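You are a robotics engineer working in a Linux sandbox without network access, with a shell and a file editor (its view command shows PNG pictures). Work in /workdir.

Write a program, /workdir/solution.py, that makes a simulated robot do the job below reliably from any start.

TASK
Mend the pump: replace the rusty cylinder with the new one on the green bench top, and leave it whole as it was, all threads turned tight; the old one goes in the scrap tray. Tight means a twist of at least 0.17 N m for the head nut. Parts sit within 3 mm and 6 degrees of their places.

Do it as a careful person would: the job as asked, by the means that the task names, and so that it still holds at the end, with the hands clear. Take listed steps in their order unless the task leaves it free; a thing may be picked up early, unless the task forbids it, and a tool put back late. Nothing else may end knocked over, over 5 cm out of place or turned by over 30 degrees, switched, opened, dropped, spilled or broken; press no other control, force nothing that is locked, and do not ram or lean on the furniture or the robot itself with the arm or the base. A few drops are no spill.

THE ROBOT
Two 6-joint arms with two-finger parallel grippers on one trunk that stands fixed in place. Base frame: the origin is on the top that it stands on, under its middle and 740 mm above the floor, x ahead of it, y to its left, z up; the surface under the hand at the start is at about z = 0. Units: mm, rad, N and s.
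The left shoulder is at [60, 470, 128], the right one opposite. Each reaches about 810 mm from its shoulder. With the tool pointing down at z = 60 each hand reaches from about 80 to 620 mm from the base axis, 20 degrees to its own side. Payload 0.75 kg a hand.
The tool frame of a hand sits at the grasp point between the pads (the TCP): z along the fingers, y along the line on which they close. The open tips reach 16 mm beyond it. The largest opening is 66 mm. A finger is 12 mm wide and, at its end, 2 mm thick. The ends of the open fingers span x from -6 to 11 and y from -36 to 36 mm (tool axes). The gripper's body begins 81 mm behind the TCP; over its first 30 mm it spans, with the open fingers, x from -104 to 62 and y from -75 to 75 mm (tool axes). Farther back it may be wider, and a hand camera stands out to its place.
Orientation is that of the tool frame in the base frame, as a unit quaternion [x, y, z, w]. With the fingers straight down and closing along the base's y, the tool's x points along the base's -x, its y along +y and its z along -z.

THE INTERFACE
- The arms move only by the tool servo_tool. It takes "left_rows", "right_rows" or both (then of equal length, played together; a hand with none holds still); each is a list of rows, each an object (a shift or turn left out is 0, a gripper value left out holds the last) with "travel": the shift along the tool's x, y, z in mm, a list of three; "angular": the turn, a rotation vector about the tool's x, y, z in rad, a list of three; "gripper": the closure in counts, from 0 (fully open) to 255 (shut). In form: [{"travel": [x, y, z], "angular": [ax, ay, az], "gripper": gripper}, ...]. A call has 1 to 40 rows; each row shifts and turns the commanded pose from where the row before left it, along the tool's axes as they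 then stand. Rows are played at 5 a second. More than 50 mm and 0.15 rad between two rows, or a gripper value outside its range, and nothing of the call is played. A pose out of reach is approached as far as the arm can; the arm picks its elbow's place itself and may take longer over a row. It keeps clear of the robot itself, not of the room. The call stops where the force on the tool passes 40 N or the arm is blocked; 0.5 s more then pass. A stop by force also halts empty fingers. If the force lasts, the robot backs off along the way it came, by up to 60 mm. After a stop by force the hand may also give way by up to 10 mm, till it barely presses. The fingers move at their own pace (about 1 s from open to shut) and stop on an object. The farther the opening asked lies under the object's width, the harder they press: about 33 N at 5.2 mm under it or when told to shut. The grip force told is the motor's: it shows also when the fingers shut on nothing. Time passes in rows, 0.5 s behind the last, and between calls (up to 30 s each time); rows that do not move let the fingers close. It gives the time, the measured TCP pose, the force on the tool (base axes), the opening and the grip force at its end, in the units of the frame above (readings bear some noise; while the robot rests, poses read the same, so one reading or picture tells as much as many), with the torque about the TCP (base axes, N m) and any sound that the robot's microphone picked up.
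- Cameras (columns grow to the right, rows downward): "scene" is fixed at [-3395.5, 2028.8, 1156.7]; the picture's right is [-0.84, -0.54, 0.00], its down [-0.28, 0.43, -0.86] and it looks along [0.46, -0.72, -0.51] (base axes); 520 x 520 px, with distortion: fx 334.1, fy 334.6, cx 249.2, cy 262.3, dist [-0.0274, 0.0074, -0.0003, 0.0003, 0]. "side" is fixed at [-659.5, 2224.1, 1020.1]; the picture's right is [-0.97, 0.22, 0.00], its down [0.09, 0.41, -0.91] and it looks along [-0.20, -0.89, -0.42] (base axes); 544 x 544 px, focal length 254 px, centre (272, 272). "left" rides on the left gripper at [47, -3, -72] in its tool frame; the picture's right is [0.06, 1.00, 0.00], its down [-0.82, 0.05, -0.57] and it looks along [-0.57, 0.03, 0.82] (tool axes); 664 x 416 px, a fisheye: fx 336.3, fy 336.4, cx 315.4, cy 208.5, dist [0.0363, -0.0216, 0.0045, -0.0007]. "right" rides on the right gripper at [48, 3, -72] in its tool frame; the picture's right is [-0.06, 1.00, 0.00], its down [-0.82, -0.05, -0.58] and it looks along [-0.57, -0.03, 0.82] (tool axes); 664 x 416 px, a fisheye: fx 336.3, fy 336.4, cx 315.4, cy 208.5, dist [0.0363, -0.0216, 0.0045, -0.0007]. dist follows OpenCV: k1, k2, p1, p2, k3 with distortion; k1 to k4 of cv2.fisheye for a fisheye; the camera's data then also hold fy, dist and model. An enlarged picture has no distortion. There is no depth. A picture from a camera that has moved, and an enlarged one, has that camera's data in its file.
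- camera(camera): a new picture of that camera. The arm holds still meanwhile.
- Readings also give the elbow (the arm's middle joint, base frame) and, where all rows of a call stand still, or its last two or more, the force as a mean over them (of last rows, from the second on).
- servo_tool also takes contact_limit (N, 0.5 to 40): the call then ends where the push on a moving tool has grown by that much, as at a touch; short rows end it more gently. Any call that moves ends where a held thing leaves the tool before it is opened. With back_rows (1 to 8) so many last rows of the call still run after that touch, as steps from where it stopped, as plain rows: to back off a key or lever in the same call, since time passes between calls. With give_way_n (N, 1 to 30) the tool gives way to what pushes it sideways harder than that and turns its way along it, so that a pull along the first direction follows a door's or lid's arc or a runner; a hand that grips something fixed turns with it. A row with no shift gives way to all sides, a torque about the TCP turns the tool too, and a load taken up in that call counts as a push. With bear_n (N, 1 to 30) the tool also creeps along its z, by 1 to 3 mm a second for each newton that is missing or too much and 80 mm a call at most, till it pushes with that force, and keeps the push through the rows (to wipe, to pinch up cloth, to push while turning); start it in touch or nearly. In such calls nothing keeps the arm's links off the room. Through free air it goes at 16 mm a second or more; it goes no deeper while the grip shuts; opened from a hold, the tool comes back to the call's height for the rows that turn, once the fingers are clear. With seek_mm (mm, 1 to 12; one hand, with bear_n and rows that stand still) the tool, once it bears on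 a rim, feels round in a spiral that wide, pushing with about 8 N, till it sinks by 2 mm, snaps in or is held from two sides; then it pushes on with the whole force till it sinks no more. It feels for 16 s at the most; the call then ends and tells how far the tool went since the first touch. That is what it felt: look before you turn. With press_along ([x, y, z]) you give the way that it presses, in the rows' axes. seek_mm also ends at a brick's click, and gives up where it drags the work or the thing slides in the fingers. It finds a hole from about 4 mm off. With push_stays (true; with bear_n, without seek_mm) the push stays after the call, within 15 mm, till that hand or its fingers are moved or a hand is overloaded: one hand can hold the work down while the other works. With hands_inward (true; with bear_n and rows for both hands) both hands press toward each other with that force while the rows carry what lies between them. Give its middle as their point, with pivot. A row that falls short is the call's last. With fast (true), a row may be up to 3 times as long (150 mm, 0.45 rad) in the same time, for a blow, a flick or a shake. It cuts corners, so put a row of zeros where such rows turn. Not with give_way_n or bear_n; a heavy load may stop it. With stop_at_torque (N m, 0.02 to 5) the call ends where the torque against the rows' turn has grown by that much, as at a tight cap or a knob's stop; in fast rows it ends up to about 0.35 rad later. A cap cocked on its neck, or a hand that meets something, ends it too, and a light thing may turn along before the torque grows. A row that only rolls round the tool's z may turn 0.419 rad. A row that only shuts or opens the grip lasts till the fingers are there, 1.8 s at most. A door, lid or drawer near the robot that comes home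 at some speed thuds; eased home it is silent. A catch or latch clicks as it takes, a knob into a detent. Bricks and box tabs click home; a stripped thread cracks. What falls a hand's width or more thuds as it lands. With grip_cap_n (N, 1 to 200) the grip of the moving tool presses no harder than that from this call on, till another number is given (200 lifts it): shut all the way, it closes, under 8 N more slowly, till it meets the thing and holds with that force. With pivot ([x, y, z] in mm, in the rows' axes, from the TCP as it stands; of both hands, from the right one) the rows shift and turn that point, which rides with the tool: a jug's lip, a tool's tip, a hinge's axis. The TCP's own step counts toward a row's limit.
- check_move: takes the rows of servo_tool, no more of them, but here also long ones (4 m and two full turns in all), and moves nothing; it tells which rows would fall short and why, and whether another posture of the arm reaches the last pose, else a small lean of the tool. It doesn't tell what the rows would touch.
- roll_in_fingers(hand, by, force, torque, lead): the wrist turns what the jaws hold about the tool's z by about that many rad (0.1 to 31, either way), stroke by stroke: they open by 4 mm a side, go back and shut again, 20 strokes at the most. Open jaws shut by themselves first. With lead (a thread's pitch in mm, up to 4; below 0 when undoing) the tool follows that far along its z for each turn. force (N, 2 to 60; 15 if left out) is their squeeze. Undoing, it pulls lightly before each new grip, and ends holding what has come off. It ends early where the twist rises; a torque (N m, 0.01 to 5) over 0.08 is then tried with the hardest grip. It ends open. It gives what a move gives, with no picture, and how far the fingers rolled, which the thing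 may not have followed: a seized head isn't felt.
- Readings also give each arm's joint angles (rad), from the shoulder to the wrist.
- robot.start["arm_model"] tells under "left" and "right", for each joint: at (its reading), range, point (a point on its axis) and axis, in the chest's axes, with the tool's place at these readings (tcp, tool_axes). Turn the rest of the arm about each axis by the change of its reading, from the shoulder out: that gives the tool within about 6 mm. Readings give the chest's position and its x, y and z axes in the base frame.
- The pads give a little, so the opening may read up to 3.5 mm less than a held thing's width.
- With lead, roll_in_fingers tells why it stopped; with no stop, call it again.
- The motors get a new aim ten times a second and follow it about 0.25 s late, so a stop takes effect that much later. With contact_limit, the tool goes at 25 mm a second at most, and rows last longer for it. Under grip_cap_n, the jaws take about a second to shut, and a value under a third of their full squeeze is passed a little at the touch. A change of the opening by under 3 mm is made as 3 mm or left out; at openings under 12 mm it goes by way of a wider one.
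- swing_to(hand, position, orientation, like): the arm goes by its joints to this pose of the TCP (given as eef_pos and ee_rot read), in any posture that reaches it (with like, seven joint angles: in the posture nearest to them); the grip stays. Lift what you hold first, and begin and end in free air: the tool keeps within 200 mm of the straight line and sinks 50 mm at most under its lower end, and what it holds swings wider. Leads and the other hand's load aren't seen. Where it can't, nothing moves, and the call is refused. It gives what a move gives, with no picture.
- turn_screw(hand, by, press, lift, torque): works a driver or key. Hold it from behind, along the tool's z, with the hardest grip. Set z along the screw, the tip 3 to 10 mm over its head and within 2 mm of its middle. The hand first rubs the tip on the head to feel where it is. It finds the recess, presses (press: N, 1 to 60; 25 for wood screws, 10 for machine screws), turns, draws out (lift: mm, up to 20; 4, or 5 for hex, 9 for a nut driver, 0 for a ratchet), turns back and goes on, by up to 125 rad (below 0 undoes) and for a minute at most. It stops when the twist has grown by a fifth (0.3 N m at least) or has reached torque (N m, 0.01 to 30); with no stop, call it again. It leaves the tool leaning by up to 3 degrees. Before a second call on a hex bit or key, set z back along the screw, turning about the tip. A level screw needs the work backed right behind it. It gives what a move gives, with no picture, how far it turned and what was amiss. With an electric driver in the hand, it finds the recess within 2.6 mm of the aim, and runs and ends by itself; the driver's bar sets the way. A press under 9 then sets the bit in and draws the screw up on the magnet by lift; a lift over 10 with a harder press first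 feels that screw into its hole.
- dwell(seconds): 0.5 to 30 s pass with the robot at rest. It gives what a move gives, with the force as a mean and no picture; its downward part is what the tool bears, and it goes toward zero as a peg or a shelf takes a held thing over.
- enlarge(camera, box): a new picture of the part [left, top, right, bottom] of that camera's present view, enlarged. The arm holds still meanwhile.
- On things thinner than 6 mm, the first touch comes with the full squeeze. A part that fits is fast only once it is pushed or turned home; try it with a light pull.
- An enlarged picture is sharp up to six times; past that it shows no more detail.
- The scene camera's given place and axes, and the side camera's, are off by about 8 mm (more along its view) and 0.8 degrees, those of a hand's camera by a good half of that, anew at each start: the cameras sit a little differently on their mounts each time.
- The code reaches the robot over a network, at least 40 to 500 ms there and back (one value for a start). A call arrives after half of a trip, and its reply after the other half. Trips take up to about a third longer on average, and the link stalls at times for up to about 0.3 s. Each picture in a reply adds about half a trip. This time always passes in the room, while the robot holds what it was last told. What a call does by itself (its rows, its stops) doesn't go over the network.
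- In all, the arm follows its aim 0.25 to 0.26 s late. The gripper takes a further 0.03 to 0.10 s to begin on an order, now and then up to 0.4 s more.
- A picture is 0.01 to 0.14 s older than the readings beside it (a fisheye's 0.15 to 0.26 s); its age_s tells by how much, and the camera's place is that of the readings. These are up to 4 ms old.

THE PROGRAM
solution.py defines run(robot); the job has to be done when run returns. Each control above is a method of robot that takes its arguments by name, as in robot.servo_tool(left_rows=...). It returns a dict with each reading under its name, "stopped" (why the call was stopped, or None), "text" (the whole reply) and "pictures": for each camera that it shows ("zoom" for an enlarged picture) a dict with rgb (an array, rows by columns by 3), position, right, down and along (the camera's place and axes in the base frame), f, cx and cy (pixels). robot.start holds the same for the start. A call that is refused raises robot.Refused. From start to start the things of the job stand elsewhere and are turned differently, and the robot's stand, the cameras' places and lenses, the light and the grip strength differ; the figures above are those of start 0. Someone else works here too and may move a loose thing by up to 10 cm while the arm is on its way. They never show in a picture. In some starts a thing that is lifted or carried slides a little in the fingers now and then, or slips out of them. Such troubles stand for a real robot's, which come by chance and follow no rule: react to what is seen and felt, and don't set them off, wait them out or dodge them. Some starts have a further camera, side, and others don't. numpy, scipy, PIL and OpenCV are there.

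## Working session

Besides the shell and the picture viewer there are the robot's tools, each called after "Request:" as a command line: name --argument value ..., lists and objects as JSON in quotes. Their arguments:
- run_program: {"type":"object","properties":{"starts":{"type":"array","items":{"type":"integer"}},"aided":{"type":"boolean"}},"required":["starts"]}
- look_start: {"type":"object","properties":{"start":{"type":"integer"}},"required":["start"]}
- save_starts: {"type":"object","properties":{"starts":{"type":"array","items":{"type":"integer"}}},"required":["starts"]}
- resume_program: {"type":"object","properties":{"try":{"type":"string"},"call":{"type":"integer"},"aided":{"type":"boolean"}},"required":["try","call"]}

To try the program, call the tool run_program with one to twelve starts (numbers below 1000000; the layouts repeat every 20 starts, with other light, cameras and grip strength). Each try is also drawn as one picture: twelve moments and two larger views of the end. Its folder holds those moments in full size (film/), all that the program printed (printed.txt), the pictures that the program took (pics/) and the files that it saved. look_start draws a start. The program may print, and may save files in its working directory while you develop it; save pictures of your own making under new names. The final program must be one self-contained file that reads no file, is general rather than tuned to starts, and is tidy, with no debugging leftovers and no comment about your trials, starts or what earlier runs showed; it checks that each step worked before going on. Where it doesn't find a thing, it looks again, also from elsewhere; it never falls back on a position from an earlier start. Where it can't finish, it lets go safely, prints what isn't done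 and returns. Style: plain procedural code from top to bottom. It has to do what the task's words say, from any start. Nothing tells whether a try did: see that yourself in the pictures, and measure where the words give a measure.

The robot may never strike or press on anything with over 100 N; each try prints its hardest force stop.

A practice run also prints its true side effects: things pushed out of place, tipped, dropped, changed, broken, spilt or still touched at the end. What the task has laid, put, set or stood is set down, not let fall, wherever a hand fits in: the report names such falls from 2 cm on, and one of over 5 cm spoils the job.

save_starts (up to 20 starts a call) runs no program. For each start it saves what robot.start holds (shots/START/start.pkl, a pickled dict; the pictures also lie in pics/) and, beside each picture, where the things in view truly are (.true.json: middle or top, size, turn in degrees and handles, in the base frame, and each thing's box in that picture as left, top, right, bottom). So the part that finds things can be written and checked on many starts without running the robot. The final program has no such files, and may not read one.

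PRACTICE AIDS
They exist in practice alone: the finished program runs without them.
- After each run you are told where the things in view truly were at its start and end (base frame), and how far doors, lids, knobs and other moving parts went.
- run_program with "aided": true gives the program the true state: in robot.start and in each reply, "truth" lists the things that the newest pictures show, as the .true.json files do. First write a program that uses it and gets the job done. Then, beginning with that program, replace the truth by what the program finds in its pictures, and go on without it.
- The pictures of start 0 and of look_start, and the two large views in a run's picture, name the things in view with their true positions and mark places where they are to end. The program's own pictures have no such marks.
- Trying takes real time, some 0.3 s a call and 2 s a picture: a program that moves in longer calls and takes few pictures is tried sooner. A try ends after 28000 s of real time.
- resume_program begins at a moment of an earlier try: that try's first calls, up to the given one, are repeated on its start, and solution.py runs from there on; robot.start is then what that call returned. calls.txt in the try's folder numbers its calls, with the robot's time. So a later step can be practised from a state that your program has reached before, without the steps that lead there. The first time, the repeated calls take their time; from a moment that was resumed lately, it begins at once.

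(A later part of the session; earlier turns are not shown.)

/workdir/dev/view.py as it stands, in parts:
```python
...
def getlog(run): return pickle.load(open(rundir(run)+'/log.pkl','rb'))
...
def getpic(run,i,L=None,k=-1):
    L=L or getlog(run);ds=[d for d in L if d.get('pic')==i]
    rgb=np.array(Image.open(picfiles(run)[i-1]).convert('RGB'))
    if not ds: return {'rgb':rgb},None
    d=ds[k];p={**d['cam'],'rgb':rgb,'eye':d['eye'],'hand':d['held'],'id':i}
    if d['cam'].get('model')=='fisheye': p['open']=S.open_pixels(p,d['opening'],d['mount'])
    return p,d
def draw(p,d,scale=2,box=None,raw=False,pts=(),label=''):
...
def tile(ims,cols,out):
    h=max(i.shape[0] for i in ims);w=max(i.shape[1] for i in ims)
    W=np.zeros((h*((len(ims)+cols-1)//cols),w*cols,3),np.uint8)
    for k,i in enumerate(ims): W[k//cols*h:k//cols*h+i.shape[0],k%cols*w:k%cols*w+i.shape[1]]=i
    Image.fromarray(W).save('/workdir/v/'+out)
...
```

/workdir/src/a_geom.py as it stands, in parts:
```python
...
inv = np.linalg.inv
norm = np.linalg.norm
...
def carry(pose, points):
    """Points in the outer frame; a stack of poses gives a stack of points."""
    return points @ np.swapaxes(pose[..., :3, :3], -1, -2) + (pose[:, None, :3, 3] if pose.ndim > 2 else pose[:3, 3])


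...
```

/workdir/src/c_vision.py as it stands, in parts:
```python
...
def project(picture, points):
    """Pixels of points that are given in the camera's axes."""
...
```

Request:
run_program --starts '[60,61,74,75,76,77]' --aided true

```text
start 60: the program ran to its end; ended at 1040 s after 564 calls; force stops 0; side effects: none; picture: runs/022_start60/film.png
truly, at the start (base frame, mm): cylinder middle [357.0, 84.0, 25.0], turned -99.0 degrees; valve plate middle [175.0, 75.0, 154.0], turned -90.0 degrees; head gasket middle [175.0, 75.0, 160.0], turned -90.0 degrees; head cover middle [175.0, 75.0, 176.0], turned -90.0 degrees; cylinder middle [175.0, -115.0, 125.0], turned -90.0 degrees; valve plate middle [175.0, -115.0, 154.0], turned -90.0 degrees; head gasket middle [175.0, -115.0, 160.0], turned -90.0 degrees; head cover middle [175.0, -115.0, 175.0], turned -90.0 degrees; copper pipe middle [175.0, -20.0, 203.0], turned -90.0 degrees; head nut middle [136.0, 75.0, 194.0], turned -90.0 degrees; head nut middle [214.0, 75.0, 194.0], turned -90.0 degrees; head nut middle [214.0, -115.0, 194.0], turned -90.0 degrees; rusty cylinder middle [175.0, 75.0, 125.0], turned -90.0 degrees; pump scrap top [317.0, 217.0, 4.0], turned -122.0 degrees; scrap tray middle [317.0, 217.0, 13.0], turned -122.0 degrees; leaflet middle [387.0, -242.0, 133.0], turned -88.0 degrees
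truly, at the end (base frame, mm): cylinder middle [175.0, 75.0, 125.0], turned -69.0 degrees; valve plate middle [175.0, 74.0, 154.0], turned -90.0 degrees; head gasket middle [174.0, 75.0, 160.0], turned -90.0 degrees; head cover middle [174.0, 75.0, 175.0], turned -90.0 degrees; cylinder middle [175.0, -115.0, 125.0], turned -90.0 degrees; valve plate middle [175.0, -115.0, 154.0], turned -90.0 degrees; head gasket middle [175.0, -115.0, 160.0], turned -90.0 degrees; head cover middle [175.0, -115.0, 175.0], turned -90.0 degrees; copper pipe middle [174.0, -21.0, 203.0], turned -90.0 degrees; head nut middle [136.0, 75.0, 194.0], turned 31.0 degrees; head nut middle [214.0, 75.0, 194.0], turned 34.0 degrees; head nut middle [136.0, -115.0, 194.0], turned -90.0 degrees; head nut middle [214.0, -115.0, 194.0], turned -90.0 degrees; rusty cylinder middle [317.0, 216.0, 29.0], turned -90.0 degrees; pump scrap top [317.0, 217.0, 4.0], turned -122.0 degrees; leaflet middle [387.0, -242.0, 133.0], turned -88.0 degrees
done

start 61: the program ran to its end; ended at 444 s after 209 calls; force stops 0; side effects: none; picture: runs/022_start61/film.png
truly, at the start (base frame, mm): cylinder middle [179.0, -219.0, 25.0], turned 48.0 degrees; valve plate middle [125.0, 125.0, 154.0], turned -90.0 degrees; head gasket middle [125.0, 125.0, 160.0], turned -90.0 degrees; head cover middle [125.0, 125.0, 176.0], turned -90.0 degrees; cylinder middle [125.0, -65.0, 125.0], turned -90.0 degrees; valve plate middle [125.0, -65.0, 154.0], turned -90.0 degrees; head gasket middle [125.0, -65.0, 160.0], turned -90.0 degrees; head cover middle [125.0, -65.0, 175.0], turned -90.0 degrees; copper pipe middle [125.0, 30.0, 203.0], turned -90.0 degrees; head nut middle [164.0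, 125.0, 194.0], turned -90.0 degrees; rusty cylinder middle [125.0, 125.0, 125.0], turned -90.0 degrees; pump scrap top [213.0, 317.0, 4.0], turned -95.0 degrees; leaflet middle [339.0, -265.0, 133.0], turned -90.0 degrees; scrap tray middle [213.0, 317.0, 13.0], turned -95.0 degrees
truly, at the end (base frame, mm): cylinder middle [179.0, -219.0, 25.0], turned 48.0 degrees; valve plate middle [301.0, 473.0, 4.0], turned -60.0 degrees; outlet valve middle [301.0, 473.0, 11.0], turned -60.0 degrees; head gasket middle [346.0, 219.0, 2.0], turned -150.0 degrees; head cover middle [346.0, 219.0, 18.0], turned -150.0 degrees; cylinder middle [125.0, -65.0, 125.0], turned -90.0 degrees; valve plate middle [125.0, -65.0, 154.0], turned -90.0 degrees; head gasket middle [125.0, -65.0, 160.0], turned -90.0 degrees; head cover middle [125.0, -65.0, 175.0], turned -90.0 degrees; copper pipe middle [125.0, -65.0, 189.0], turned -180.0 degrees; head nut middle [285.0, 130.0, 10.0], turned -180.0 degrees; head nut middle [331.0, 83.0, 10.0], turned 152.0 degrees; head nut middle [86.0, -65.0, 194.0], turned -90.0 degrees; head nut middle [164.0, -65.0, 194.0], turned -90.0 degrees; rusty cylinder middle [207.0, 312.0, 29.0], turned -90.0 degrees; pump scrap top [213.0, 317.0, 4.0], turned -95.0 degrees
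SETBACK scrap_cylinder the tray is not where it was

start 74: the program ran to its end; ended at 455 s after 210 calls; force stops 0; side effects: none; picture: runs/022_start74/film.png
truly, at the start (base frame, mm): cylinder middle [70.0, -255.0, 25.0], turned 145.0 degrees; valve plate middle [125.0, 125.0, 154.0], turned -90.0 degrees; head gasket middle [125.0, 125.0, 160.0], turned -90.0 degrees; head cover middle [125.0, 125.0, 176.0], turned -90.0 degrees; cylinder middle [125.0, -65.0, 125.0], turned -90.0 degrees; valve plate middle [125.0, -65.0, 154.0], turned -90.0 degrees; head gasket middle [125.0, -65.0, 160.0], turned -90.0 degrees; head cover middle [125.0, -65.0, 175.0], turned -90.0 degrees; copper pipe middle [125.0, 30.0, 203.0], turned -90.0 degrees; head nut middle [164.0, 125.0, 194.0], turned -90.0 degrees; head nut middle [164.0, -65.0, 194.0], turned -90.0 degrees; rusty cylinder middle [125.0, 125.0, 125.0], turned -90.0 degrees; pump scrap top [283.0, 216.0, 4.0], turned -81.0 degrees; scrap tray middle [283.0, 216.0, 13.0], turned -81.0 degrees; leaflet middle [330.0, -208.0, 133.0], turned -94.0 degrees
truly, at the end (base frame, mm): cylinder middle [70.0, -255.0, 25.0], turned 145.0 degrees; valve plate middle [270.0, 507.0, 4.0], turned -120.0 degrees; head gasket middle [309.0, 357.0, 2.0], turned -151.0 degrees; head cover middle [314.0, 355.0, 18.0], turned -151.0 degrees; cylinder middle [125.0, -65.0, 125.0], turned -90.0 degrees; valve plate middle [125.0, -65.0, 154.0], turned -90.0 degrees; head gasket middle [125.0, -65.0, 160.0], turned -90.0 degrees; head cover middle [125.0, -65.0, 175.0], turned -90.0 degrees; copper pipe middle [124.0, -65.0, 189.0], turned -180.0 degrees; head nut middle [208.0, 312.0, 10.0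], turned 124.0 degrees; head nut middle [315.0, 98.0, 10.0], turned -58.0 degrees; head nut middle [86.0, -65.0, 194.0], turned -90.0 degrees; head nut middle [164.0, -65.0, 194.0], turned -90.0 degrees; rusty cylinder middle [280.0, 197.0, 29.0], turned -135.0 degrees; pump scrap top [283.0, 216.0, 4.0], turned -81.0 degrees; leaflet middle [330.0, -208.0, 133.0], turned -94.0 degrees
SETBACK scrap_cylinder the tray is not where it was

start 75: the program ran to its end; ended at 466 s after 214 calls; force stops 0; side effects: none; picture: runs/022_start75/film.png
truly, at the start (base frame, mm): cylinder middle [119.0, -272.0, 25.0], turned -68.0 degrees; valve plate middle [125.0, 75.0, 154.0], turned -90.0 degrees; head gasket middle [125.0, 75.0, 160.0], turned -90.0 degrees; head cover middle [125.0, 75.0, 176.0], turned -90.0 degrees; head gasket middle [125.0, -115.0, 160.0], turned -90.0 degrees; head cover middle [125.0, -115.0, 175.0], turned -90.0 degrees; copper pipe middle [125.0, -20.0, 203.0], turned -90.0 degrees; head nut middle [86.0, 75.0, 194.0], turned -90.0 degrees; head nut middle [164.0, 75.0, 194.0], turned -90.0 degrees; head nut middle [86.0, -115.0, 194.0], turned -90.0 degrees; head nut middle [164.0, -115.0, 194.0], turned -90.0 degrees; rusty cylinder middle [125.0, 75.0, 125.0], turned -90.0 degrees; pump scrap top [167.0, 274.0, 4.0], turned -60.0 degrees; leaflet middle [317.0, -307.0, 133.0], turned -94.0 degrees; scrap tray middle [167.0, 274.0, 13.0], turned -60.0 degrees; chip shield middle [150.0, 690.0, 29.0], turned 0.0 degrees
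truly, at the end (base frame, mm): cylinder middle [119.0, -272.0, 25.0], turned -68.0 degrees; valve plate middle [302.0, 334.0, 4.0], turned -30.0 degrees; outlet valve middle [302.0, 334.0, 11.0], turned -30.0 degrees; head gasket middle [331.0, 187.0, 2.0], turned 0.0 degrees; head cover middle [331.0, 187.0, 18.0], turned 0.0 degrees; cylinder middle [125.0, -115.0, 125.0], turned -90.0 degrees; valve plate middle [125.0, -115.0, 154.0], turned -90.0 degrees; head gasket middle [125.0, -115.0, 160.0], turned -90.0 degrees; head cover middle [125.0, -115.0, 175.0], turned -90.0 degrees; copper pipe middle [125.0, -115.0, 189.0], turned -180.0 degrees; head nut middle [17.0, 246.0, 10.0], turned 93.0 degrees; head nut middle [284.0, 80.0, 10.0], turned -176.0 degrees; head nut middle [86.0, -115.0, 194.0], turned -90.0 degrees; head nut middle [164.0, -115.0, 194.0], turned -90.0 degrees; rusty cylinder middle [125.0, 76.0, 125.0], turned -89.0 degrees; pump scrap top [167.0, 274.0, 4.0], turned -60.0 degrees
SETBACK scrap_cylinder the cylinder slipped out of the fingers

start 76: the program ran to its end; ended at 981 s after 543 calls; force stops 0; side effects: none; picture: runs/022_start76/film.png
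truly, at the start (base frame, mm): cylinder middle [297.0, 107.0, 25.0], turned 119.0 degrees; valve plate middle [175.0, 25.0, 154.0], turned -90.0 degrees; head gasket middle [175.0, 25.0, 160.0], turned -90.0 degrees; head cover middle [175.0, 25.0, 176.0], turned -90.0 degrees; cylinder middle [175.0, -165.0, 125.0], turned -90.0 degrees; valve plate middle [175.0, -165.0, 154.0], turned -90.0 degrees; head gasket middle [175.0, -165.0, 160.0], turned -90.0 degrees; head cover middle [175.0, -165.0, 175.0], turned -90.0 degrees; copper pipe middle [175.0, -70.0, 203.0], turned -90.0 degrees; head nut middle [136.0, 25.0, 194.0], turned -90.0 degrees; head nut middle [214.0, 25.0, 194.0], turned -90.0 degrees; head nut middle [136.0, -165.0, 194.0], turned -90.0 degrees; head nut middle [214.0, -165.0, 194.0], turned -90.0 degrees; rusty cylinder middle [175.0, 25.0, 125.0], turned -90.0 degrees; pump scrap top [179.0, 213.0, 4.0], turned -82.0 degrees; scrap tray middle [179.0, 213.0, 13.0], turned -82.0 degrees
truly, at the end (base frame, mm): cylinder middle [176.0, 25.0, 125.0], turned 149.0 degrees; valve plate middle [175.0, 26.0, 154.0], turned -90.0 degrees; head gasket middle [175.0, 25.0, 160.0], turned -90.0 degrees; head cover middle [174.0, 25.0, 175.0], turned -90.0 degrees; cylinder middle [175.0, -165.0, 125.0], turned -90.0 degrees; valve plate middle [175.0, -165.0, 154.0], turned -90.0 degrees; head gasket middle [175.0, -165.0, 160.0], turned -90.0 degrees; head cover middle [175.0, -165.0, 175.0], turned -90.0 degrees; copper pipe middle [174.0, -70.0, 203.0], turned -90.0 degrees; head nut middle [136.0, 25.0, 194.0], turned -5.0 degrees; head nut middle [214.0, 25.0, 194.0], turned 52.0 degrees; head nut middle [136.0, -165.0, 194.0], turned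 -90.0 degrees; head nut middle [214.0, -165.0, 194.0], turned -90.0 degrees; rusty cylinder middle [182.0, 213.0, 29.0], turned -90.0 degrees; pump scrap top [179.0, 213.0, 4.0], turned -82.0 degrees; leaflet middle [381.0, -348.0, 133.0], turned -93.0 degrees
done

start 77: the program ran to its end; ended at 876 s after 401 calls; force stops 0; side effects: none; picture: runs/022_start77/film.png
truly, at the start (base frame, mm): cylinder middle [296.0, 55.0, 25.0], turned -42.0 degrees; valve plate middle [175.0, 125.0, 154.0], turned -90.0 degrees; head gasket middle [175.0, 125.0, 160.0], turned -90.0 degrees; head cover middle [175.0, 125.0, 176.0], turned -90.0 degrees; cylinder middle [175.0, -65.0, 125.0], turned -90.0 degrees; valve plate middle [175.0, -65.0, 154.0], turned -90.0 degrees; head gasket middle [175.0, -65.0, 160.0], turned -90.0 degrees; head cover middle [175.0, -65.0, 175.0], turned -90.0 degrees; copper pipe middle [175.0, 30.0, 203.0], turned -90.0 degrees; head nut middle [136.0, 125.0, 194.0], turned -90.0 degrees; head nut middle [214.0, 125.0, 194.0], turned -90.0 degrees; rusty cylinder middle [175.0, 125.0, 125.0], turned -90.0 degrees; pump scrap top [244.0, 294.0, 4.0], turned -100.0 degrees; scrap tray middle [244.0, 294.0, 13.0], turned -100.0 degrees; leaflet middle [355.0, -233.0, 133.0], turned -90.0 degrees
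truly, at the end (base frame, mm): cylinder middle [175.0, 124.0, 125.0], turned 73.0 degrees; valve plate middle [175.0, 124.0, 154.0], turned -90.0 degrees; head gasket middle [175.0, 125.0, 160.0], turned -90.0 degrees; head cover middle [174.0, 125.0, 176.0], turned -90.0 degrees; cylinder middle [175.0, -65.0, 125.0], turned -90.0 degrees; valve plate middle [175.0, -65.0, 154.0], turned -90.0 degrees; head gasket middle [175.0, -65.0, 160.0], turned -90.0 degrees; head cover middle [175.0, -65.0, 175.0], turned -90.0 degrees; copper pipe middle [175.0, -66.0, 189.0], turned -180.0 degrees; head nut middle [136.0, 125.0, 194.0], turned 44.0 degrees; head nut middle [320.0, 66.0, 10.0], turned 58.0 degrees; head nut middle [136.0, -65.0, 194.0], turned -90.0 degrees; head nut middle [214.0, -65.0, 194.0], turned -90.0 degrees; rusty cylinder middle [244.0, 293.0, 29.0], turned -135.0 degrees; pump scrap top [244.0, 294.0, 4.0], turned -100.0 degrees; scrap tray middle [244.0, 294.0, 13.0], turned -100.0 degrees
SETBACK fit_nuts the nut is not where it was
```

```bash
cd /workdir; python3 dev/odd.py 022 | cut -c1-190
```

```text
== 022_start60
[30 p14] tray [138. 232.] [125. 104.] 58
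[30 p14]    seen right 0.83 86 cylinder [181.8 104.3  -0.8]
[119 p29]    grip left 0.73 41 nut [ 5.5  0.1 -5. ] [-0.1  5.9  0. ] at [ 39.7  99.4 215.6] 5.4
[180 p43] close in cylinder [-0.5  0.7 -2.4] [ 0.2 -0.1 -0.1]
[186 p45]    spot left 0.95 36 tray [5.1 4.6 0. ] [ 0.1  0.  -0. ] at [142.6 236.9   0. ]
[194 p47]   option left 0 31 -30
[195 p47]   option left 0.2 32 -60
[196 p47]   option left 0.35 32 -90
[197 p47]   option left 0.5 20 -75
[198 p47]   option left 0.6 11 -60
[199 p47]   option right 0.35 19 45
[200 p47]   option right 0.5 9 30
[201 p47]   option right 0.6 4 30
[402 p86]   above [ 0.6  2.  -2.3] [0.1 0.1 0.1]
[404 p87]    grip left 0.64 36 nut [ 6.2  0.2 -5.7] [0.1 8.5 0. ] at [ 39.5 101.2 195.5] 8.8
[409 p89]    grip left 0.64 36 nut [-6.2 -0.1  5.5] [-0.  -8.7 -0. ] at [ 38.8  87.9 195.2] 8.5
[414 p90]    grip left 0.66 37 nut [ 6.4  0.1 -5.5] [ 0.1  8.5 -0. ] at [ 39.5 100.9 195.2] 8.6
[419 p92]    grip left 0.71 40 nut [-3.1 -0.1  0.7] [ 0.  -8.4 -0. ] at [ 38.8  92.2 198.7] 8.7
[422 p93]    grip left 0.66 37 nut [ 2.9 -0.1 -0.4] [-0.1 17.9  0. ] at [ 38.4  95.  194.9] 16.7
grabs pip8.7 nut23.2 nut22.8 gas57.8 pla55.5 cyl54.7 cyl54.3 pla55.5 gas57.8 nut22.8 nut22.8 pip8.4
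== 022_start61
[30 p14] tray [ 82. 285.] [120. 105.] 90
[30 p14]    seen right 0.78 84 cylinder [  53.8 -249.5    2.1]
[192 p45]    spot left 0.59 17 tray [0. 0. 0.] [0. 0. 0.] at [ 82.5 285.    0. ]
[192 p45] SETBACK scrap_cylinder the tray is not where it was
[209 p50] FELL
[209 p50] GROUPS {'far': [46, 47, 48, 49, 50]}
grabs pip8.6 nut23.0 nut23.0 gas57.9 pla55.4 cyl54.7
== 022_start74
[30 p14] tray [155. 172.] [106. 103.] 10
[30 p14]    seen right 0.68 73 cylinder [ -54.8 -285.3    0.8]
[149 p35]    grip left 0.90 152 gasket [-0.1 -0.3  4.1] [ 0.5 -0.2  0. ] at [186.9 319.7  33. ] 1.9
[193 p45]    spot left 0.47 18 tray [0. 0. 0.] [0. 0. 0.] at [154.9 172.    0. ]
[193 p45] SETBACK scrap_cylinder the tray is not where it was
[210 p50] FELL
[210 p50] GROUPS {'far': [46, 47, 48, 49, 50]}
grabs pip8.7 nut23.0 nut23.0 gas57.7 pla55.4 cyl54.5
== 022_start75
[30 p14] tray [ 36. 290.] [107. 122.] 29
[30 p14]    seen right 0.81 87 cylinder [  -6.5 -252.     1.5]
[39 p16] close in pipe [-0.2 -1.9 -4.1] [-0.4 -0.  -0.1]
[102 p27] close in nut [ 0.   0.4 -2.1] [ 0.2 -0.   0.1]
[185 p43] close in cylinder [-0.7 -2.1  0.1] [-0.   0.  -0.1]
[188 p43]   ! servo_tool stopped in row 11 (left hand): the held thing left the tool; the commanded pose is now the measured one []
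[188 p43] SETBACK scrap_cylinder the cylinder slipped out of the fingers
[205 p48] FELL cylinder [  -6 -252   25] -68/0; rusty cylinder [  0  96 125] -89/0
[214 p51] GROUPS {'far': [44, 45, 46, 47, 48], 'near0': [49, 50, 51]}
grabs pip6.8 nut23.2 nut23.2 gas57.8 pla55.5 cyl54.7
== 022_start76
[30 p14] tray [ -1. 279.] [103. 125.] 7
[30 p14]    seen right 0.86 93 cylinder [122.3 177.4  -0.7]
[191 p45]    spot left 0.87 39 tray [6.5 4.1 0.1] [ 0.  -0.1  0.6] at [  6.  283.1   0.1]
[199 p47]   option left 0 15 -30
[200 p47]   option left 0.2 12 -90
[201 p47]   option left 0.35 33 -165
[202 p47]   option left 0.5 19 -105
[203 p47]   option left 0.6 28 -135
[204 p47]   option right 0.2 8 75
[205 p47]   option right 0.35 9 120
[206 p47]   option right 0.5 9 120
[207 p47]   option right 0.6 20 135
grabs pip8.6 nut23.0 nut23.0 gas57.7 pla55.4 cyl54.6 cyl54.2 pla55.4 gas57.7 nut23.0 nut23.0 pip8.2
== 022_start77
[30 p14] tray [ 63. 259.] [122. 109.] 81
[30 p14]    seen right 0.82 89 cylinder [121.7  26.5  -2. ]
[186 p45]    spot left 0.89 31 tray [ 5.1  4.  -0.3] [-0.  -0.  -0.1] at [ 68.4 263.5  -0.3]
[194 p47]   option left 0 4 -30
[195 p47]   option left 0.2 14 -135
[196 p47]   option left 0.35 19 -150
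[197 p47]   option left 0.5 15 -135
[198 p47]   option left 0.6 28 -150
[375 p83]    spot left 0.04 2 nut [0. 0. 0.] [0. 0. 0.] at [204.2  69.   -2.1]
[375 p83] SETBACK fit_nuts the nut is not where it was
[392 p88] FELL head nut [-39  95 194] 44/0; head nut [145  36  10] 58/0
[401 p91] GROUPS {'far': [84, 85, 86, 87, 88], 'near0': [89, 90, 91]}
grabs pip8.9 nut23.3 nut22.9 gas57.7 pla55.5 cyl54.8 cyl54.0 pla55.5 gas57.7 nut22.9
```

```bash
cd /workdir && grep -n "p2[89]\]\|p30\]\|p8[4-9]\]\|p9[0-5]\]" runs/022_start60/dev.txt | grep -v locate | cut -c1-200; python3 dev/view.py 022_start60 a.png 4 3 box=235,90,395,230 29 29:raw 30 30:raw 86 86:raw 87 87:raw 89 90 92 93
```

```text
29:[113 p28]    truth head nut [-37 281  10] -178/0; head nut [ 39  95 200] 123/0
30:[115 p28] grab nut 22.8
31:[116 p28]   pull [ 0.3 -0.8  4.8] [-0.3 -0.1 -0. ] F [1.5, -6.0, 1.2] slack [ 0  0 -1  0  6  0] open 22.8
32:[119 p29]    grip left 0.73 41 nut [ 5.5  0.1 -5. ] [-0.1  5.9  0. ] at [ 39.7  99.4 215.6] 5.4
33:[119 p29]    truth head nut [-37 281  10] -178/0; head nut [ 40  94 221] 124/1
34:[121 p30]    grip left 0.66 37 nut [-0.7  0.   0.8] [-0.1  0.2  0. ] at [ 42.4 276.1  39.4] 0.7
35:[121 p30]    truth head nut [-37 281  10] -178/0; head nut [ 45 276  45] -176/6
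36:[123 p30]    press [0.3 0.6 1. ] [-0.3 -0.2  0.1] F [-4.0, 4.2, 13.2] slack [ 2 13 -2 -1 -6  2] open 22.8
174:[394 p84]    grip left 0.57 32 nut [ 0.2  0.  -0.5] [-0.1 -0.1  0. ] at [ 42.9 278.6  29.2] 0.4
175:[394 p84]    truth head nut [-39  95 194] 37/0; head nut [ 42 279  40] -174/0
176:[397 p85]    grip left 0.62 35 nut [ 0.4  0.  -0.8] [-0.1 -0.2 -0. ] at [ 40.2  93.9 209.8] 0.4
177:[397 p85]    truth head nut [-39  95 194] 37/0; head nut [ 40  94 220] 126/1
178:[399 p86]    grip left 0.64 36 nut [ 0.  -0.1  0. ] [ 0.   0.1 -0. ] at [ 40.2  93.6 198. ] 0.1
179:[399 p86]    truth head nut [-39  95 194] 37/0; head nut [ 40  94 209] 126/1
180:[402 p86]   above [ 0.6  2.  -2.3] [0.1 0.1 0.1]
181:[403 p86]    press [-0.2 -0.1 -0.1] [0.3 0.1 0.1] F [0.1, -2.5, -0.8] slack [ -1  -5   9   0 -11  -3] open 22.8
182:[404 p87]    grip left 0.64 36 nut [ 6.2  0.2 -5.7] [0.1 8.5 0. ] at [ 39.5 101.2 195.5] 8.8
183:[404 p87]    truth head nut [-39  95 194] 37/0; head nut [ 39  95 200] 126/0
184:[407 p88]    grip left 0.55 31 nut [-0.4  0.   0.5] [-0.  -0.4  0. ] at [ 39.   96.2 214.1] 0.4
185:[407 p88]    truth head nut [-39  95 194] 37/0; head nut [ 39  91 220] 127/9
186:[409 p89]    grip left 0.64 36 nut [-6.2 -0.1  5.5] [-0.  -8.7 -0. ] at [ 38.8  87.9 195.2] 8.5
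187:[409 p89]    truth head nut [-39  95 194] 37/0; head nut [ 39  90 206] 126/8
188:[412 p89]   above [-0.3  0.1 -0.5] [ 0.   0.  -0.1]
189:[413 p89]    press [ 0.3 -0.3 -0.3] [-0.  -0.1 -0.1] F [0.8, -2.7, 3.0] slack [ 0 -1  3  2 -1  1] open 22.8
190:[414 p90]    grip left 0.66 37 nut [ 6.4  0.1 -5.5] [ 0.1  8.5 -0. ] at [ 39.5 100.9 195.2] 8.6
191:[414 p90]    truth head nut [-39  95 194] 37/0; head nut [ 39  95 200] 126/0
192:[417 p91]    grip left 0.55 31 nut [-0.2  0.   0.2] [-0.1 -0.3  0. ] at [ 38.2  95.4 213.8] 0.7
193:[417 p91]    truth head nut [-39  95 194] 37/0; head nut [ 38  90 219] 126/9
194:[419 p92]    grip left 0.71 40 nut [-3.1 -0.1  0.7] [ 0.  -8.4 -0. ] at [ 38.8  92.2 198.7] 8.7
195:[419 p92]    truth head nut [-39  95 194] 37/0; head nut [ 38  90 205] 127/9
196:[420 p92]   above [-0.3  0.   0.6] [-0.1  0.1 -0.2]
197:[421 p92]    press [-0.8 -2.3  4.1] [-1.1 -0.4  0. ] F [0.1, -0.5, 2.1] slack [-3  8  6  0  7 -4] open 22.8
198:[422 p93]    grip left 0.66 37 nut [ 2.9 -0.1 -0.4] [-0.1 17.9  0. ] at [ 38.4  95.  194.9] 16.7
199:[422 p93]    truth head nut [-39  95 194] 37/0; head nut [ 38  91 202] 127/15
200:[425 p94]    grip left 0.66 37 nut [-1.4 -0.   2. ] [ 0.1 -0.4 -0. ] at [ 38.7  93.5 213.7] 0.5
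201:[425 p94]    truth head nut [-39  95 194] 37/0; head nut [ 39  92 223] 126/2
202:[427 p95]    grip left 0.73 41 nut [-0.5 -0.   0.6] [ 0.  -0.5 -0. ] at [ 39.2  94.3 197.6] 0.7
203:[427 p95]    truth head nut [-39  95 194] 37/0; head nut [ 39  94 207] 126/2
204:[430 p95]   above [-0.2  0.3  0.3] [ 0.   0.1 -0.1]
205:[431 p95]    press [0.5 0.6 0.7] [ 0.1 -0.2 -0.2] F [-2.4, 2.6, 0.1] slack [ 1  1  4  2 -6  4] open 22.8
```

View /workdir/v/a.png

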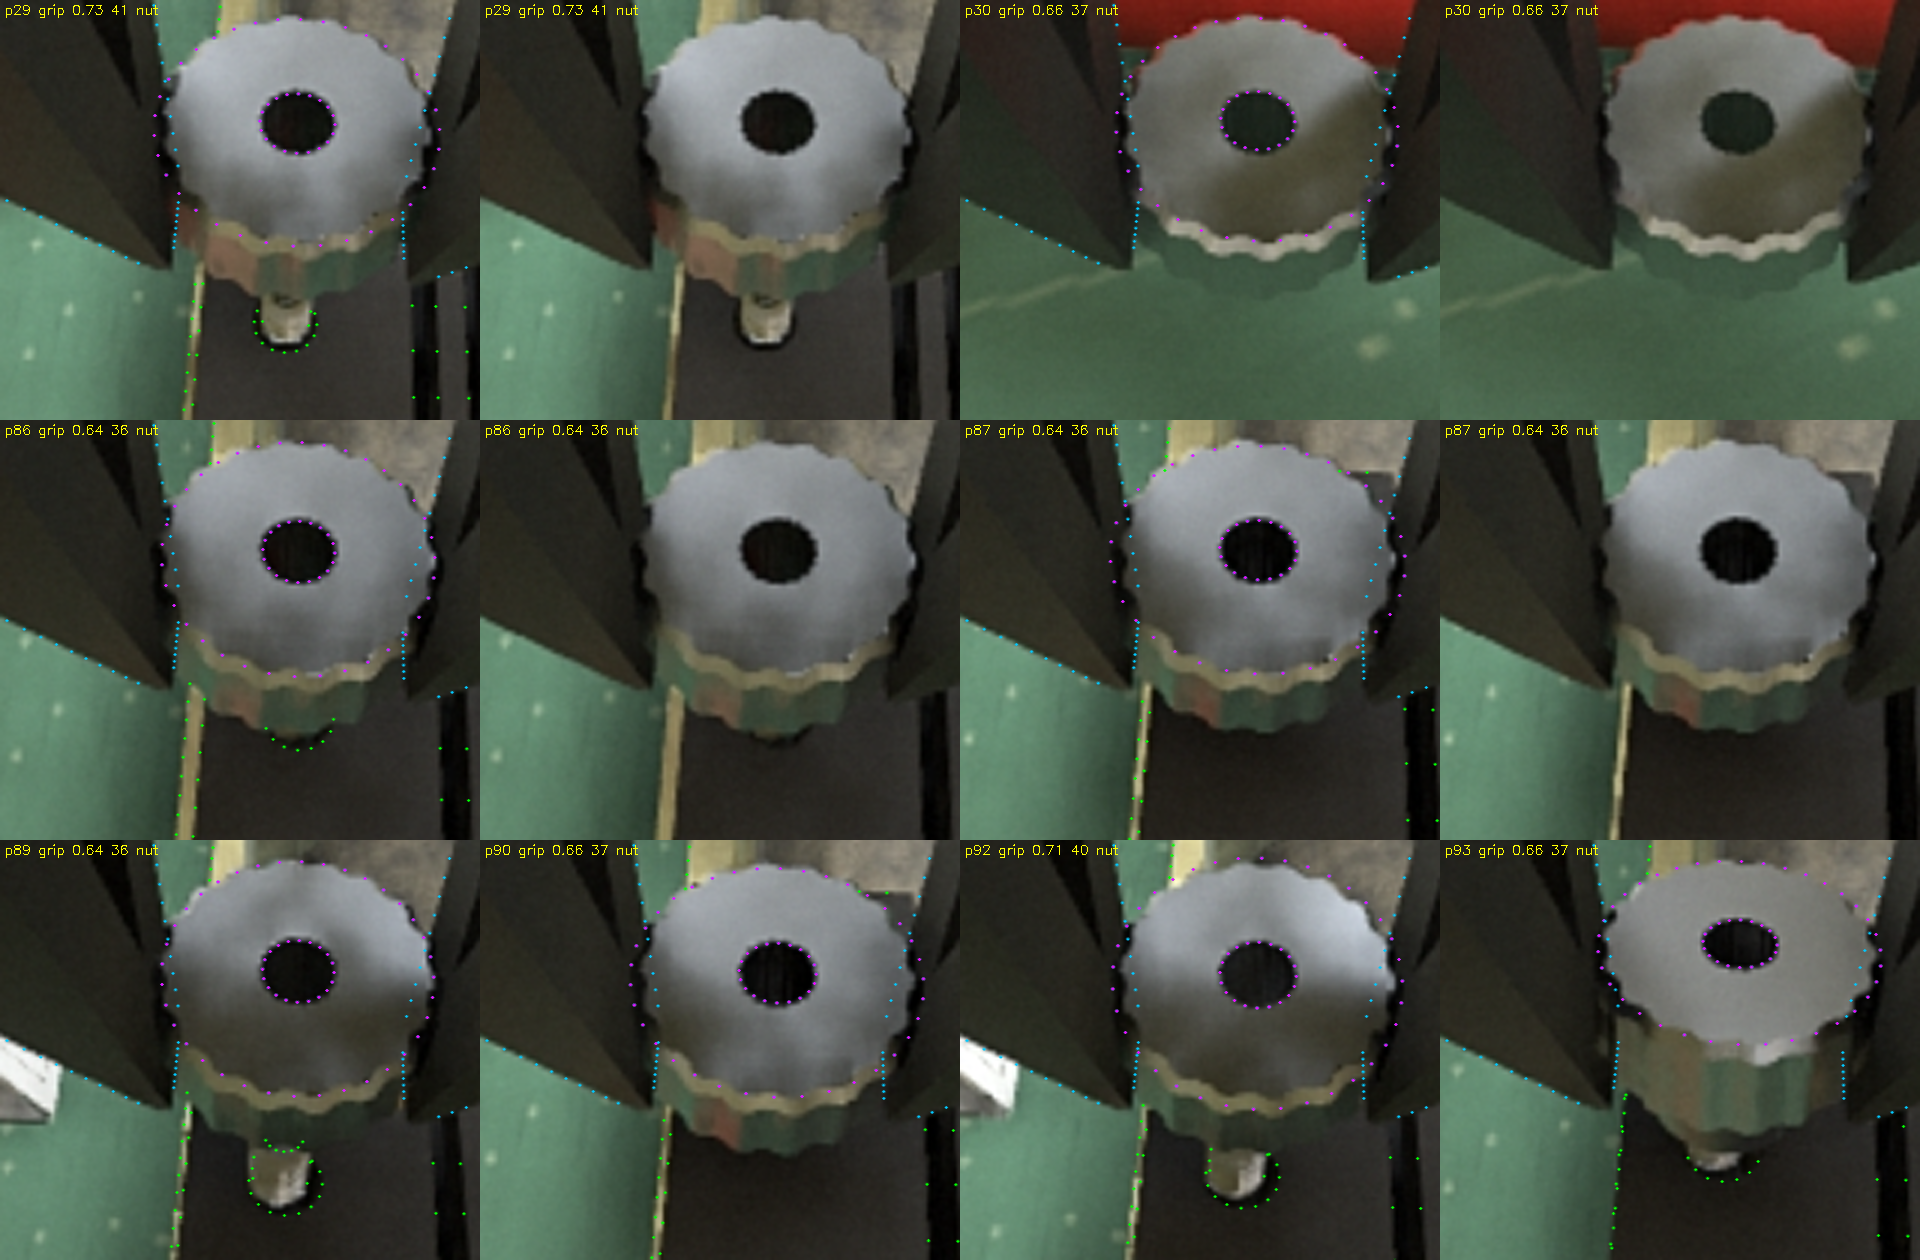

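```bash
cd /workdir && cat dev/meas.py | head -40; python3 - <<'EOF'
import sys; sys.path.insert(0,'/workdir/dev')
from view import *
import glob
for d in sorted(glob.glob('/workdir/runs/02[012]*')):
    L=getlog(d)
    for e in L:
        if e['kind']=='drop':
            print(d[-11:],e['shape']['kind'],{k:v for k,v in e.items() if k.startswith(('far','near'))},[(x['name'],x['centre'].astype(int).tolist(),round(x['yaw']),x['tilt']) for x in e['truth']])
print([e for e in L if e['kind']=='drop'][0]['truth'])
EOF
```

```text
from view import *
import json
from scipy.optimize import least_squares
def campose(f):
    c=json.load(open(f[:-4]+'.json'));M=np.eye(4);M[:3,:3]=S.Rotation.from_matrix(np.array([c['right'],c['down'],c['along']]).T).as_matrix();M[:3,3]=c['position'];return c,M
def zoompic(run,i,L):
    """zoom picture i, posed by the located picture i-1"""
    fs=picfiles(run);p,d=getpic(run,i-1,L);c0,M0=campose(fs[i-2]);c,M=campose(fs[i-1])
    return {'rgb':np.array(Image.open(fs[i-1]).convert('RGB')),'f':c['f'],'cx':c['cx'],'cy':c['cy'],'eye':p['eye']@S.inv(M0)@M,'hand':d['held']},d
def solve(views,fun,x0,reaches=(8,5,3,2,2),free=True):
    """views: (picture, key); fun(x,key)->(shapes,screens)"""
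    x=np.array(x0,float);n=len(x);steps=np.zeros((len(views),6))
    for reach in reaches:
        obs=[]
        for k,(p,key) in enumerate(views):
            eye=p['eye']@S.nudge(steps[k]);shapes,screens=fun(x,key)
            E=np.vstack([S.outline(s,eye[:3,3]) for s in shapes]);B=S.inv(eye)
            px,al=S.edge_pixels(p,S.carry(B,E[:,:3]),E[:,3:]@B[:3,:3].T)
            ac,miss,found=S.nearest_edges(p,px,al,reach)
            ok=found&S.in_view(p,px)&~S.hidden(E[:,:3],eye[:3,3],screens+p['hand'])
            obs.append((ok,ac[ok],(px*ac).sum(1)[ok]+miss[ok]))
        def res(v):
            out=[]
            for k,((p,key),(ok,ac,t)) in enumerate(zip(views,obs)):
                st=v[n+6*k:n+6*k+6];eye=p['eye']@S.nudge(st)
                E=np.vstack([S.outline(s,eye[:3,3]) for s in fun(v[:n],key)[0]])[ok]
                out+= [(S.project(p,S.carry(S.inv(eye),E[:,:3]))*ac).sum(1)-t, st/np.array([1,1,1,.005,.005,.005])*(0.5 if free else 100)]
            return np.concatenate(out+[(v[:n]-x0)*0.05])
        r=least_squares(res,np.r_[x,steps.ravel()],loss='soft_l1',f_scale=reach/5,max_nfev=8,x_scale=np.r_[np.ones(n),np.tile([1,1,1,.005,.005,.005],len(views))])
        x,steps=r.x[:n],r.x[n:].reshape(-1,6)
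    for k,(p,key) in enumerate(views): p['eye']=p['eye']@S.nudge(steps[k])
    return x,steps
020_start55 pipe {'far': [18, 19, 20, 21, 22], 'near0': []} [('copper pipe', [145, 16, 5], 134, 90)]
020_start55 nut {'far': [27, 28, 29, 30, 31], 'near0': [32, 33]} [('head nut', [-109, 266, 10], 110, 0)]
020_start55 nut {'far': [38, 39, 40, 41, 42], 'near0': [43, 44, 45]} [('head nut', [150, 100, 10], -176, 0)]
020_start55 gasket {'far': [48, 49, 50, 51, 52], 'near0': [53, 54, 55]} [('head gasket', [1, 96, 160], -90, 0), ('head cover', [1, 95, 176], -90, 0)]
021_start40 pipe {'far': [18, 19, 20, 21, 22], 'near0': []} [('copper pipe', [-101, 29, 12], -71, 109)]
021_start40 nut {'far': [27, 28, 29, 30, 31], 'near0': []} [('head nut', [-193, 152, 10], -178, 0)]
021_start40 nut {'far': [36, 37, 38, 39, 40], 'near0': [41, 42, 43]} [('head nut', [-8, 201, 10], 137, 180)]
021_start40 gasket {'far': [46, 47, 48, 49, 50], 'near0': [51, 52, 53]} [('head gasket', [0, 95, 160], -90, 0), ('head cover', [0, 96, 176], -90, 0)]
021_start54 pipe {'far': [18, 19], 'near0': [20, 21, 22]} [('copper pipe', [-1, -24, 211], -90, 0)]
021_start54 nut {'far': [27, 28, 29, 30, 31], 'near0': []} [('head nut', [-205, 202, 10], 53, 180)]
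021_start54 nut {'far': [36, 37, 38, 39, 40], 'near0': []} [('head nut', [-36, 259, 10], 64, 180)]
021_start56 pipe {'far': [18, 19, 20, 21, 22], 'near0': []} [('copper pipe', [91, -14, 56], -164, 93)]
021_start56 nut {'far': [27, 28, 29, 30, 31], 'near0': [32, 33, 34]} [('head nut', [12, 95, 198], 139, 24)]
021_start57 pipe {'far': [17, 18, 19, 20, 21], 'near0': [22, 23, 24]} [('copper pipe', [0, -1, 203], -90, 0)]
021_start57 nut {'far': [29, 30, 31, 32, 33], 'near0': [34, 35, 36]} [('head nut', [111, 138, 11], 106, 65)]
021_start57 nut {'far': [41, 42, 43, 44, 45], 'near0': [46, 47, 48]} [('head nut', [175, 99, 10], 101, 0)]
021_start58 pipe {'far': [17, 18, 19, 20, 21], 'near0': [22, 23, 24]} [('copper pipe', [-1, -1, 203], -90, 0)]
021_start58 nut {'far': [29, 30, 31, 32, 33], 'near0': [34, 35, 36]} [('head nut', [5, 205, 10], 168, 180)]
021_start58 nut {'far': [40, 41, 42, 43, 44], 'near0': [45, 46, 47]} [('head nut', [39, 95, 200], 125, 0)]
021_start59 pipe {'far': [18], 'near0': [19, 20, 21]} [('copper pipe', [153, 21, 5], 134, 90)]
021_start59 nut {'far': [26, 27, 28, 29, 30], 'near0': []} [('head nut', [-440, -99, -730], -32, 180)]
021_start59 nut {'far': [35, 36, 37, 38, 39], 'near0': [40, 41, 42]} [('head nut', [158, 101, 10], -174, 0)]
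021_start59 gasket {'far': [46, 47, 48, 49, 50], 'near0': [51, 52, 53], 'near1': [54, 55, 56]} [('head gasket', [164, 97, 2], -116, 0), ('head cover', [156, 77, 24], -117, 25)]
021_start59 plate {'far': [60, 61, 62, 63, 64], 'near0': [65, 66, 67], 'near1': []} [('valve plate', [247, 192, 4], -97, 0), ('outlet valve', [78, -85, 9], -87, 90)]
021_start59 cylinder {'far': [71, 72, 73, 74, 75], 'near0': [76, 77, 78]} [('rusty cylinder', [120, 263, 29], -75, 0)]
021_start59 cylinder {'far': [82, 83, 84, 85, 86], 'near0': [87, 88]} [('cylinder', [-87, -330, 25], 36, 0)]
022_start61 tray {'far': [46, 47, 48, 49, 50]} []
022_start74 tray {'far': [46, 47, 48, 49, 50]} []
022_start75 cylinder {'far': [44, 45, 46, 47, 48], 'near0': [49, 50, 51]} [('rusty cylinder', [0, 96, 125], -89, 0)]
022_start77 nut {'far': [84, 85, 86, 87, 88], 'near0': [89, 90, 91]} [('head nut', [145, 36, 10], 58, 0)]
[{'name': 'head nut', 'centre': array([145.,  36.,  10.]), 'size': [25.0, 24.0, 20.0], 'yaw': 58.0, 'tilt': 0, 'foot_top_z': [0.0, 20.0]}]
```

```bash
cd /workdir && cat > dev/crop.py <<'EOF'
"""crop.py out cols half scale  run:ids:x,y,z ..."""
import sys; sys.path.insert(0,'/workdir/dev')
from view import *
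def crop(p,d,pt,half,scale,raw=True,label='',pts=()):
    c=S.carry(S.inv(p['eye']),np.array(pt,float));u,v=S.project(p,c)
    h=int(half*336/np.linalg.norm(c))
    H,W=p['rgb'].shape[:2]
    x0=int(np.clip(u-h,0,W-2*h));y0=int(np.clip(v-h,0,max(H-2*h,0)))
    return draw(p,d,scale/(2*h),(x0,y0,x0+2*h,min(y0+2*h,H)),raw,pts,label)
if __name__=='__main__':
    out,cols,half,size=sys.argv[1:5];ims=[]
    for spec in sys.argv[5:]:
        a=spec.split(':');L=getlog(a[0])
        for i in range(int(a[1].split('-')[0]),int(a[1].split('-')[-1])+1):
            p,d=getpic(a[0],i,L);ims.append(crop(p,d,list(map(float,a[2].split(','))),float(a[3]) if len(a)>3 else float(half),int(size),label=f'{a[0][-2:]} p{i}'))
    tile(ims,int(cols),out)
EOF
python3 dev/crop.py a.png 6 25 320 021_start40:41-43:-8,201,10 021_start57:34-36:111,138,11 021_start56:32-34:12,95,198 022_start77:89-91:145,36,10 021_start59:60-62:78,-85,9 021_start59:65-67:247,192,4:65 021_start59:51-56:160,90,10:75
```

```text
(no output)
```

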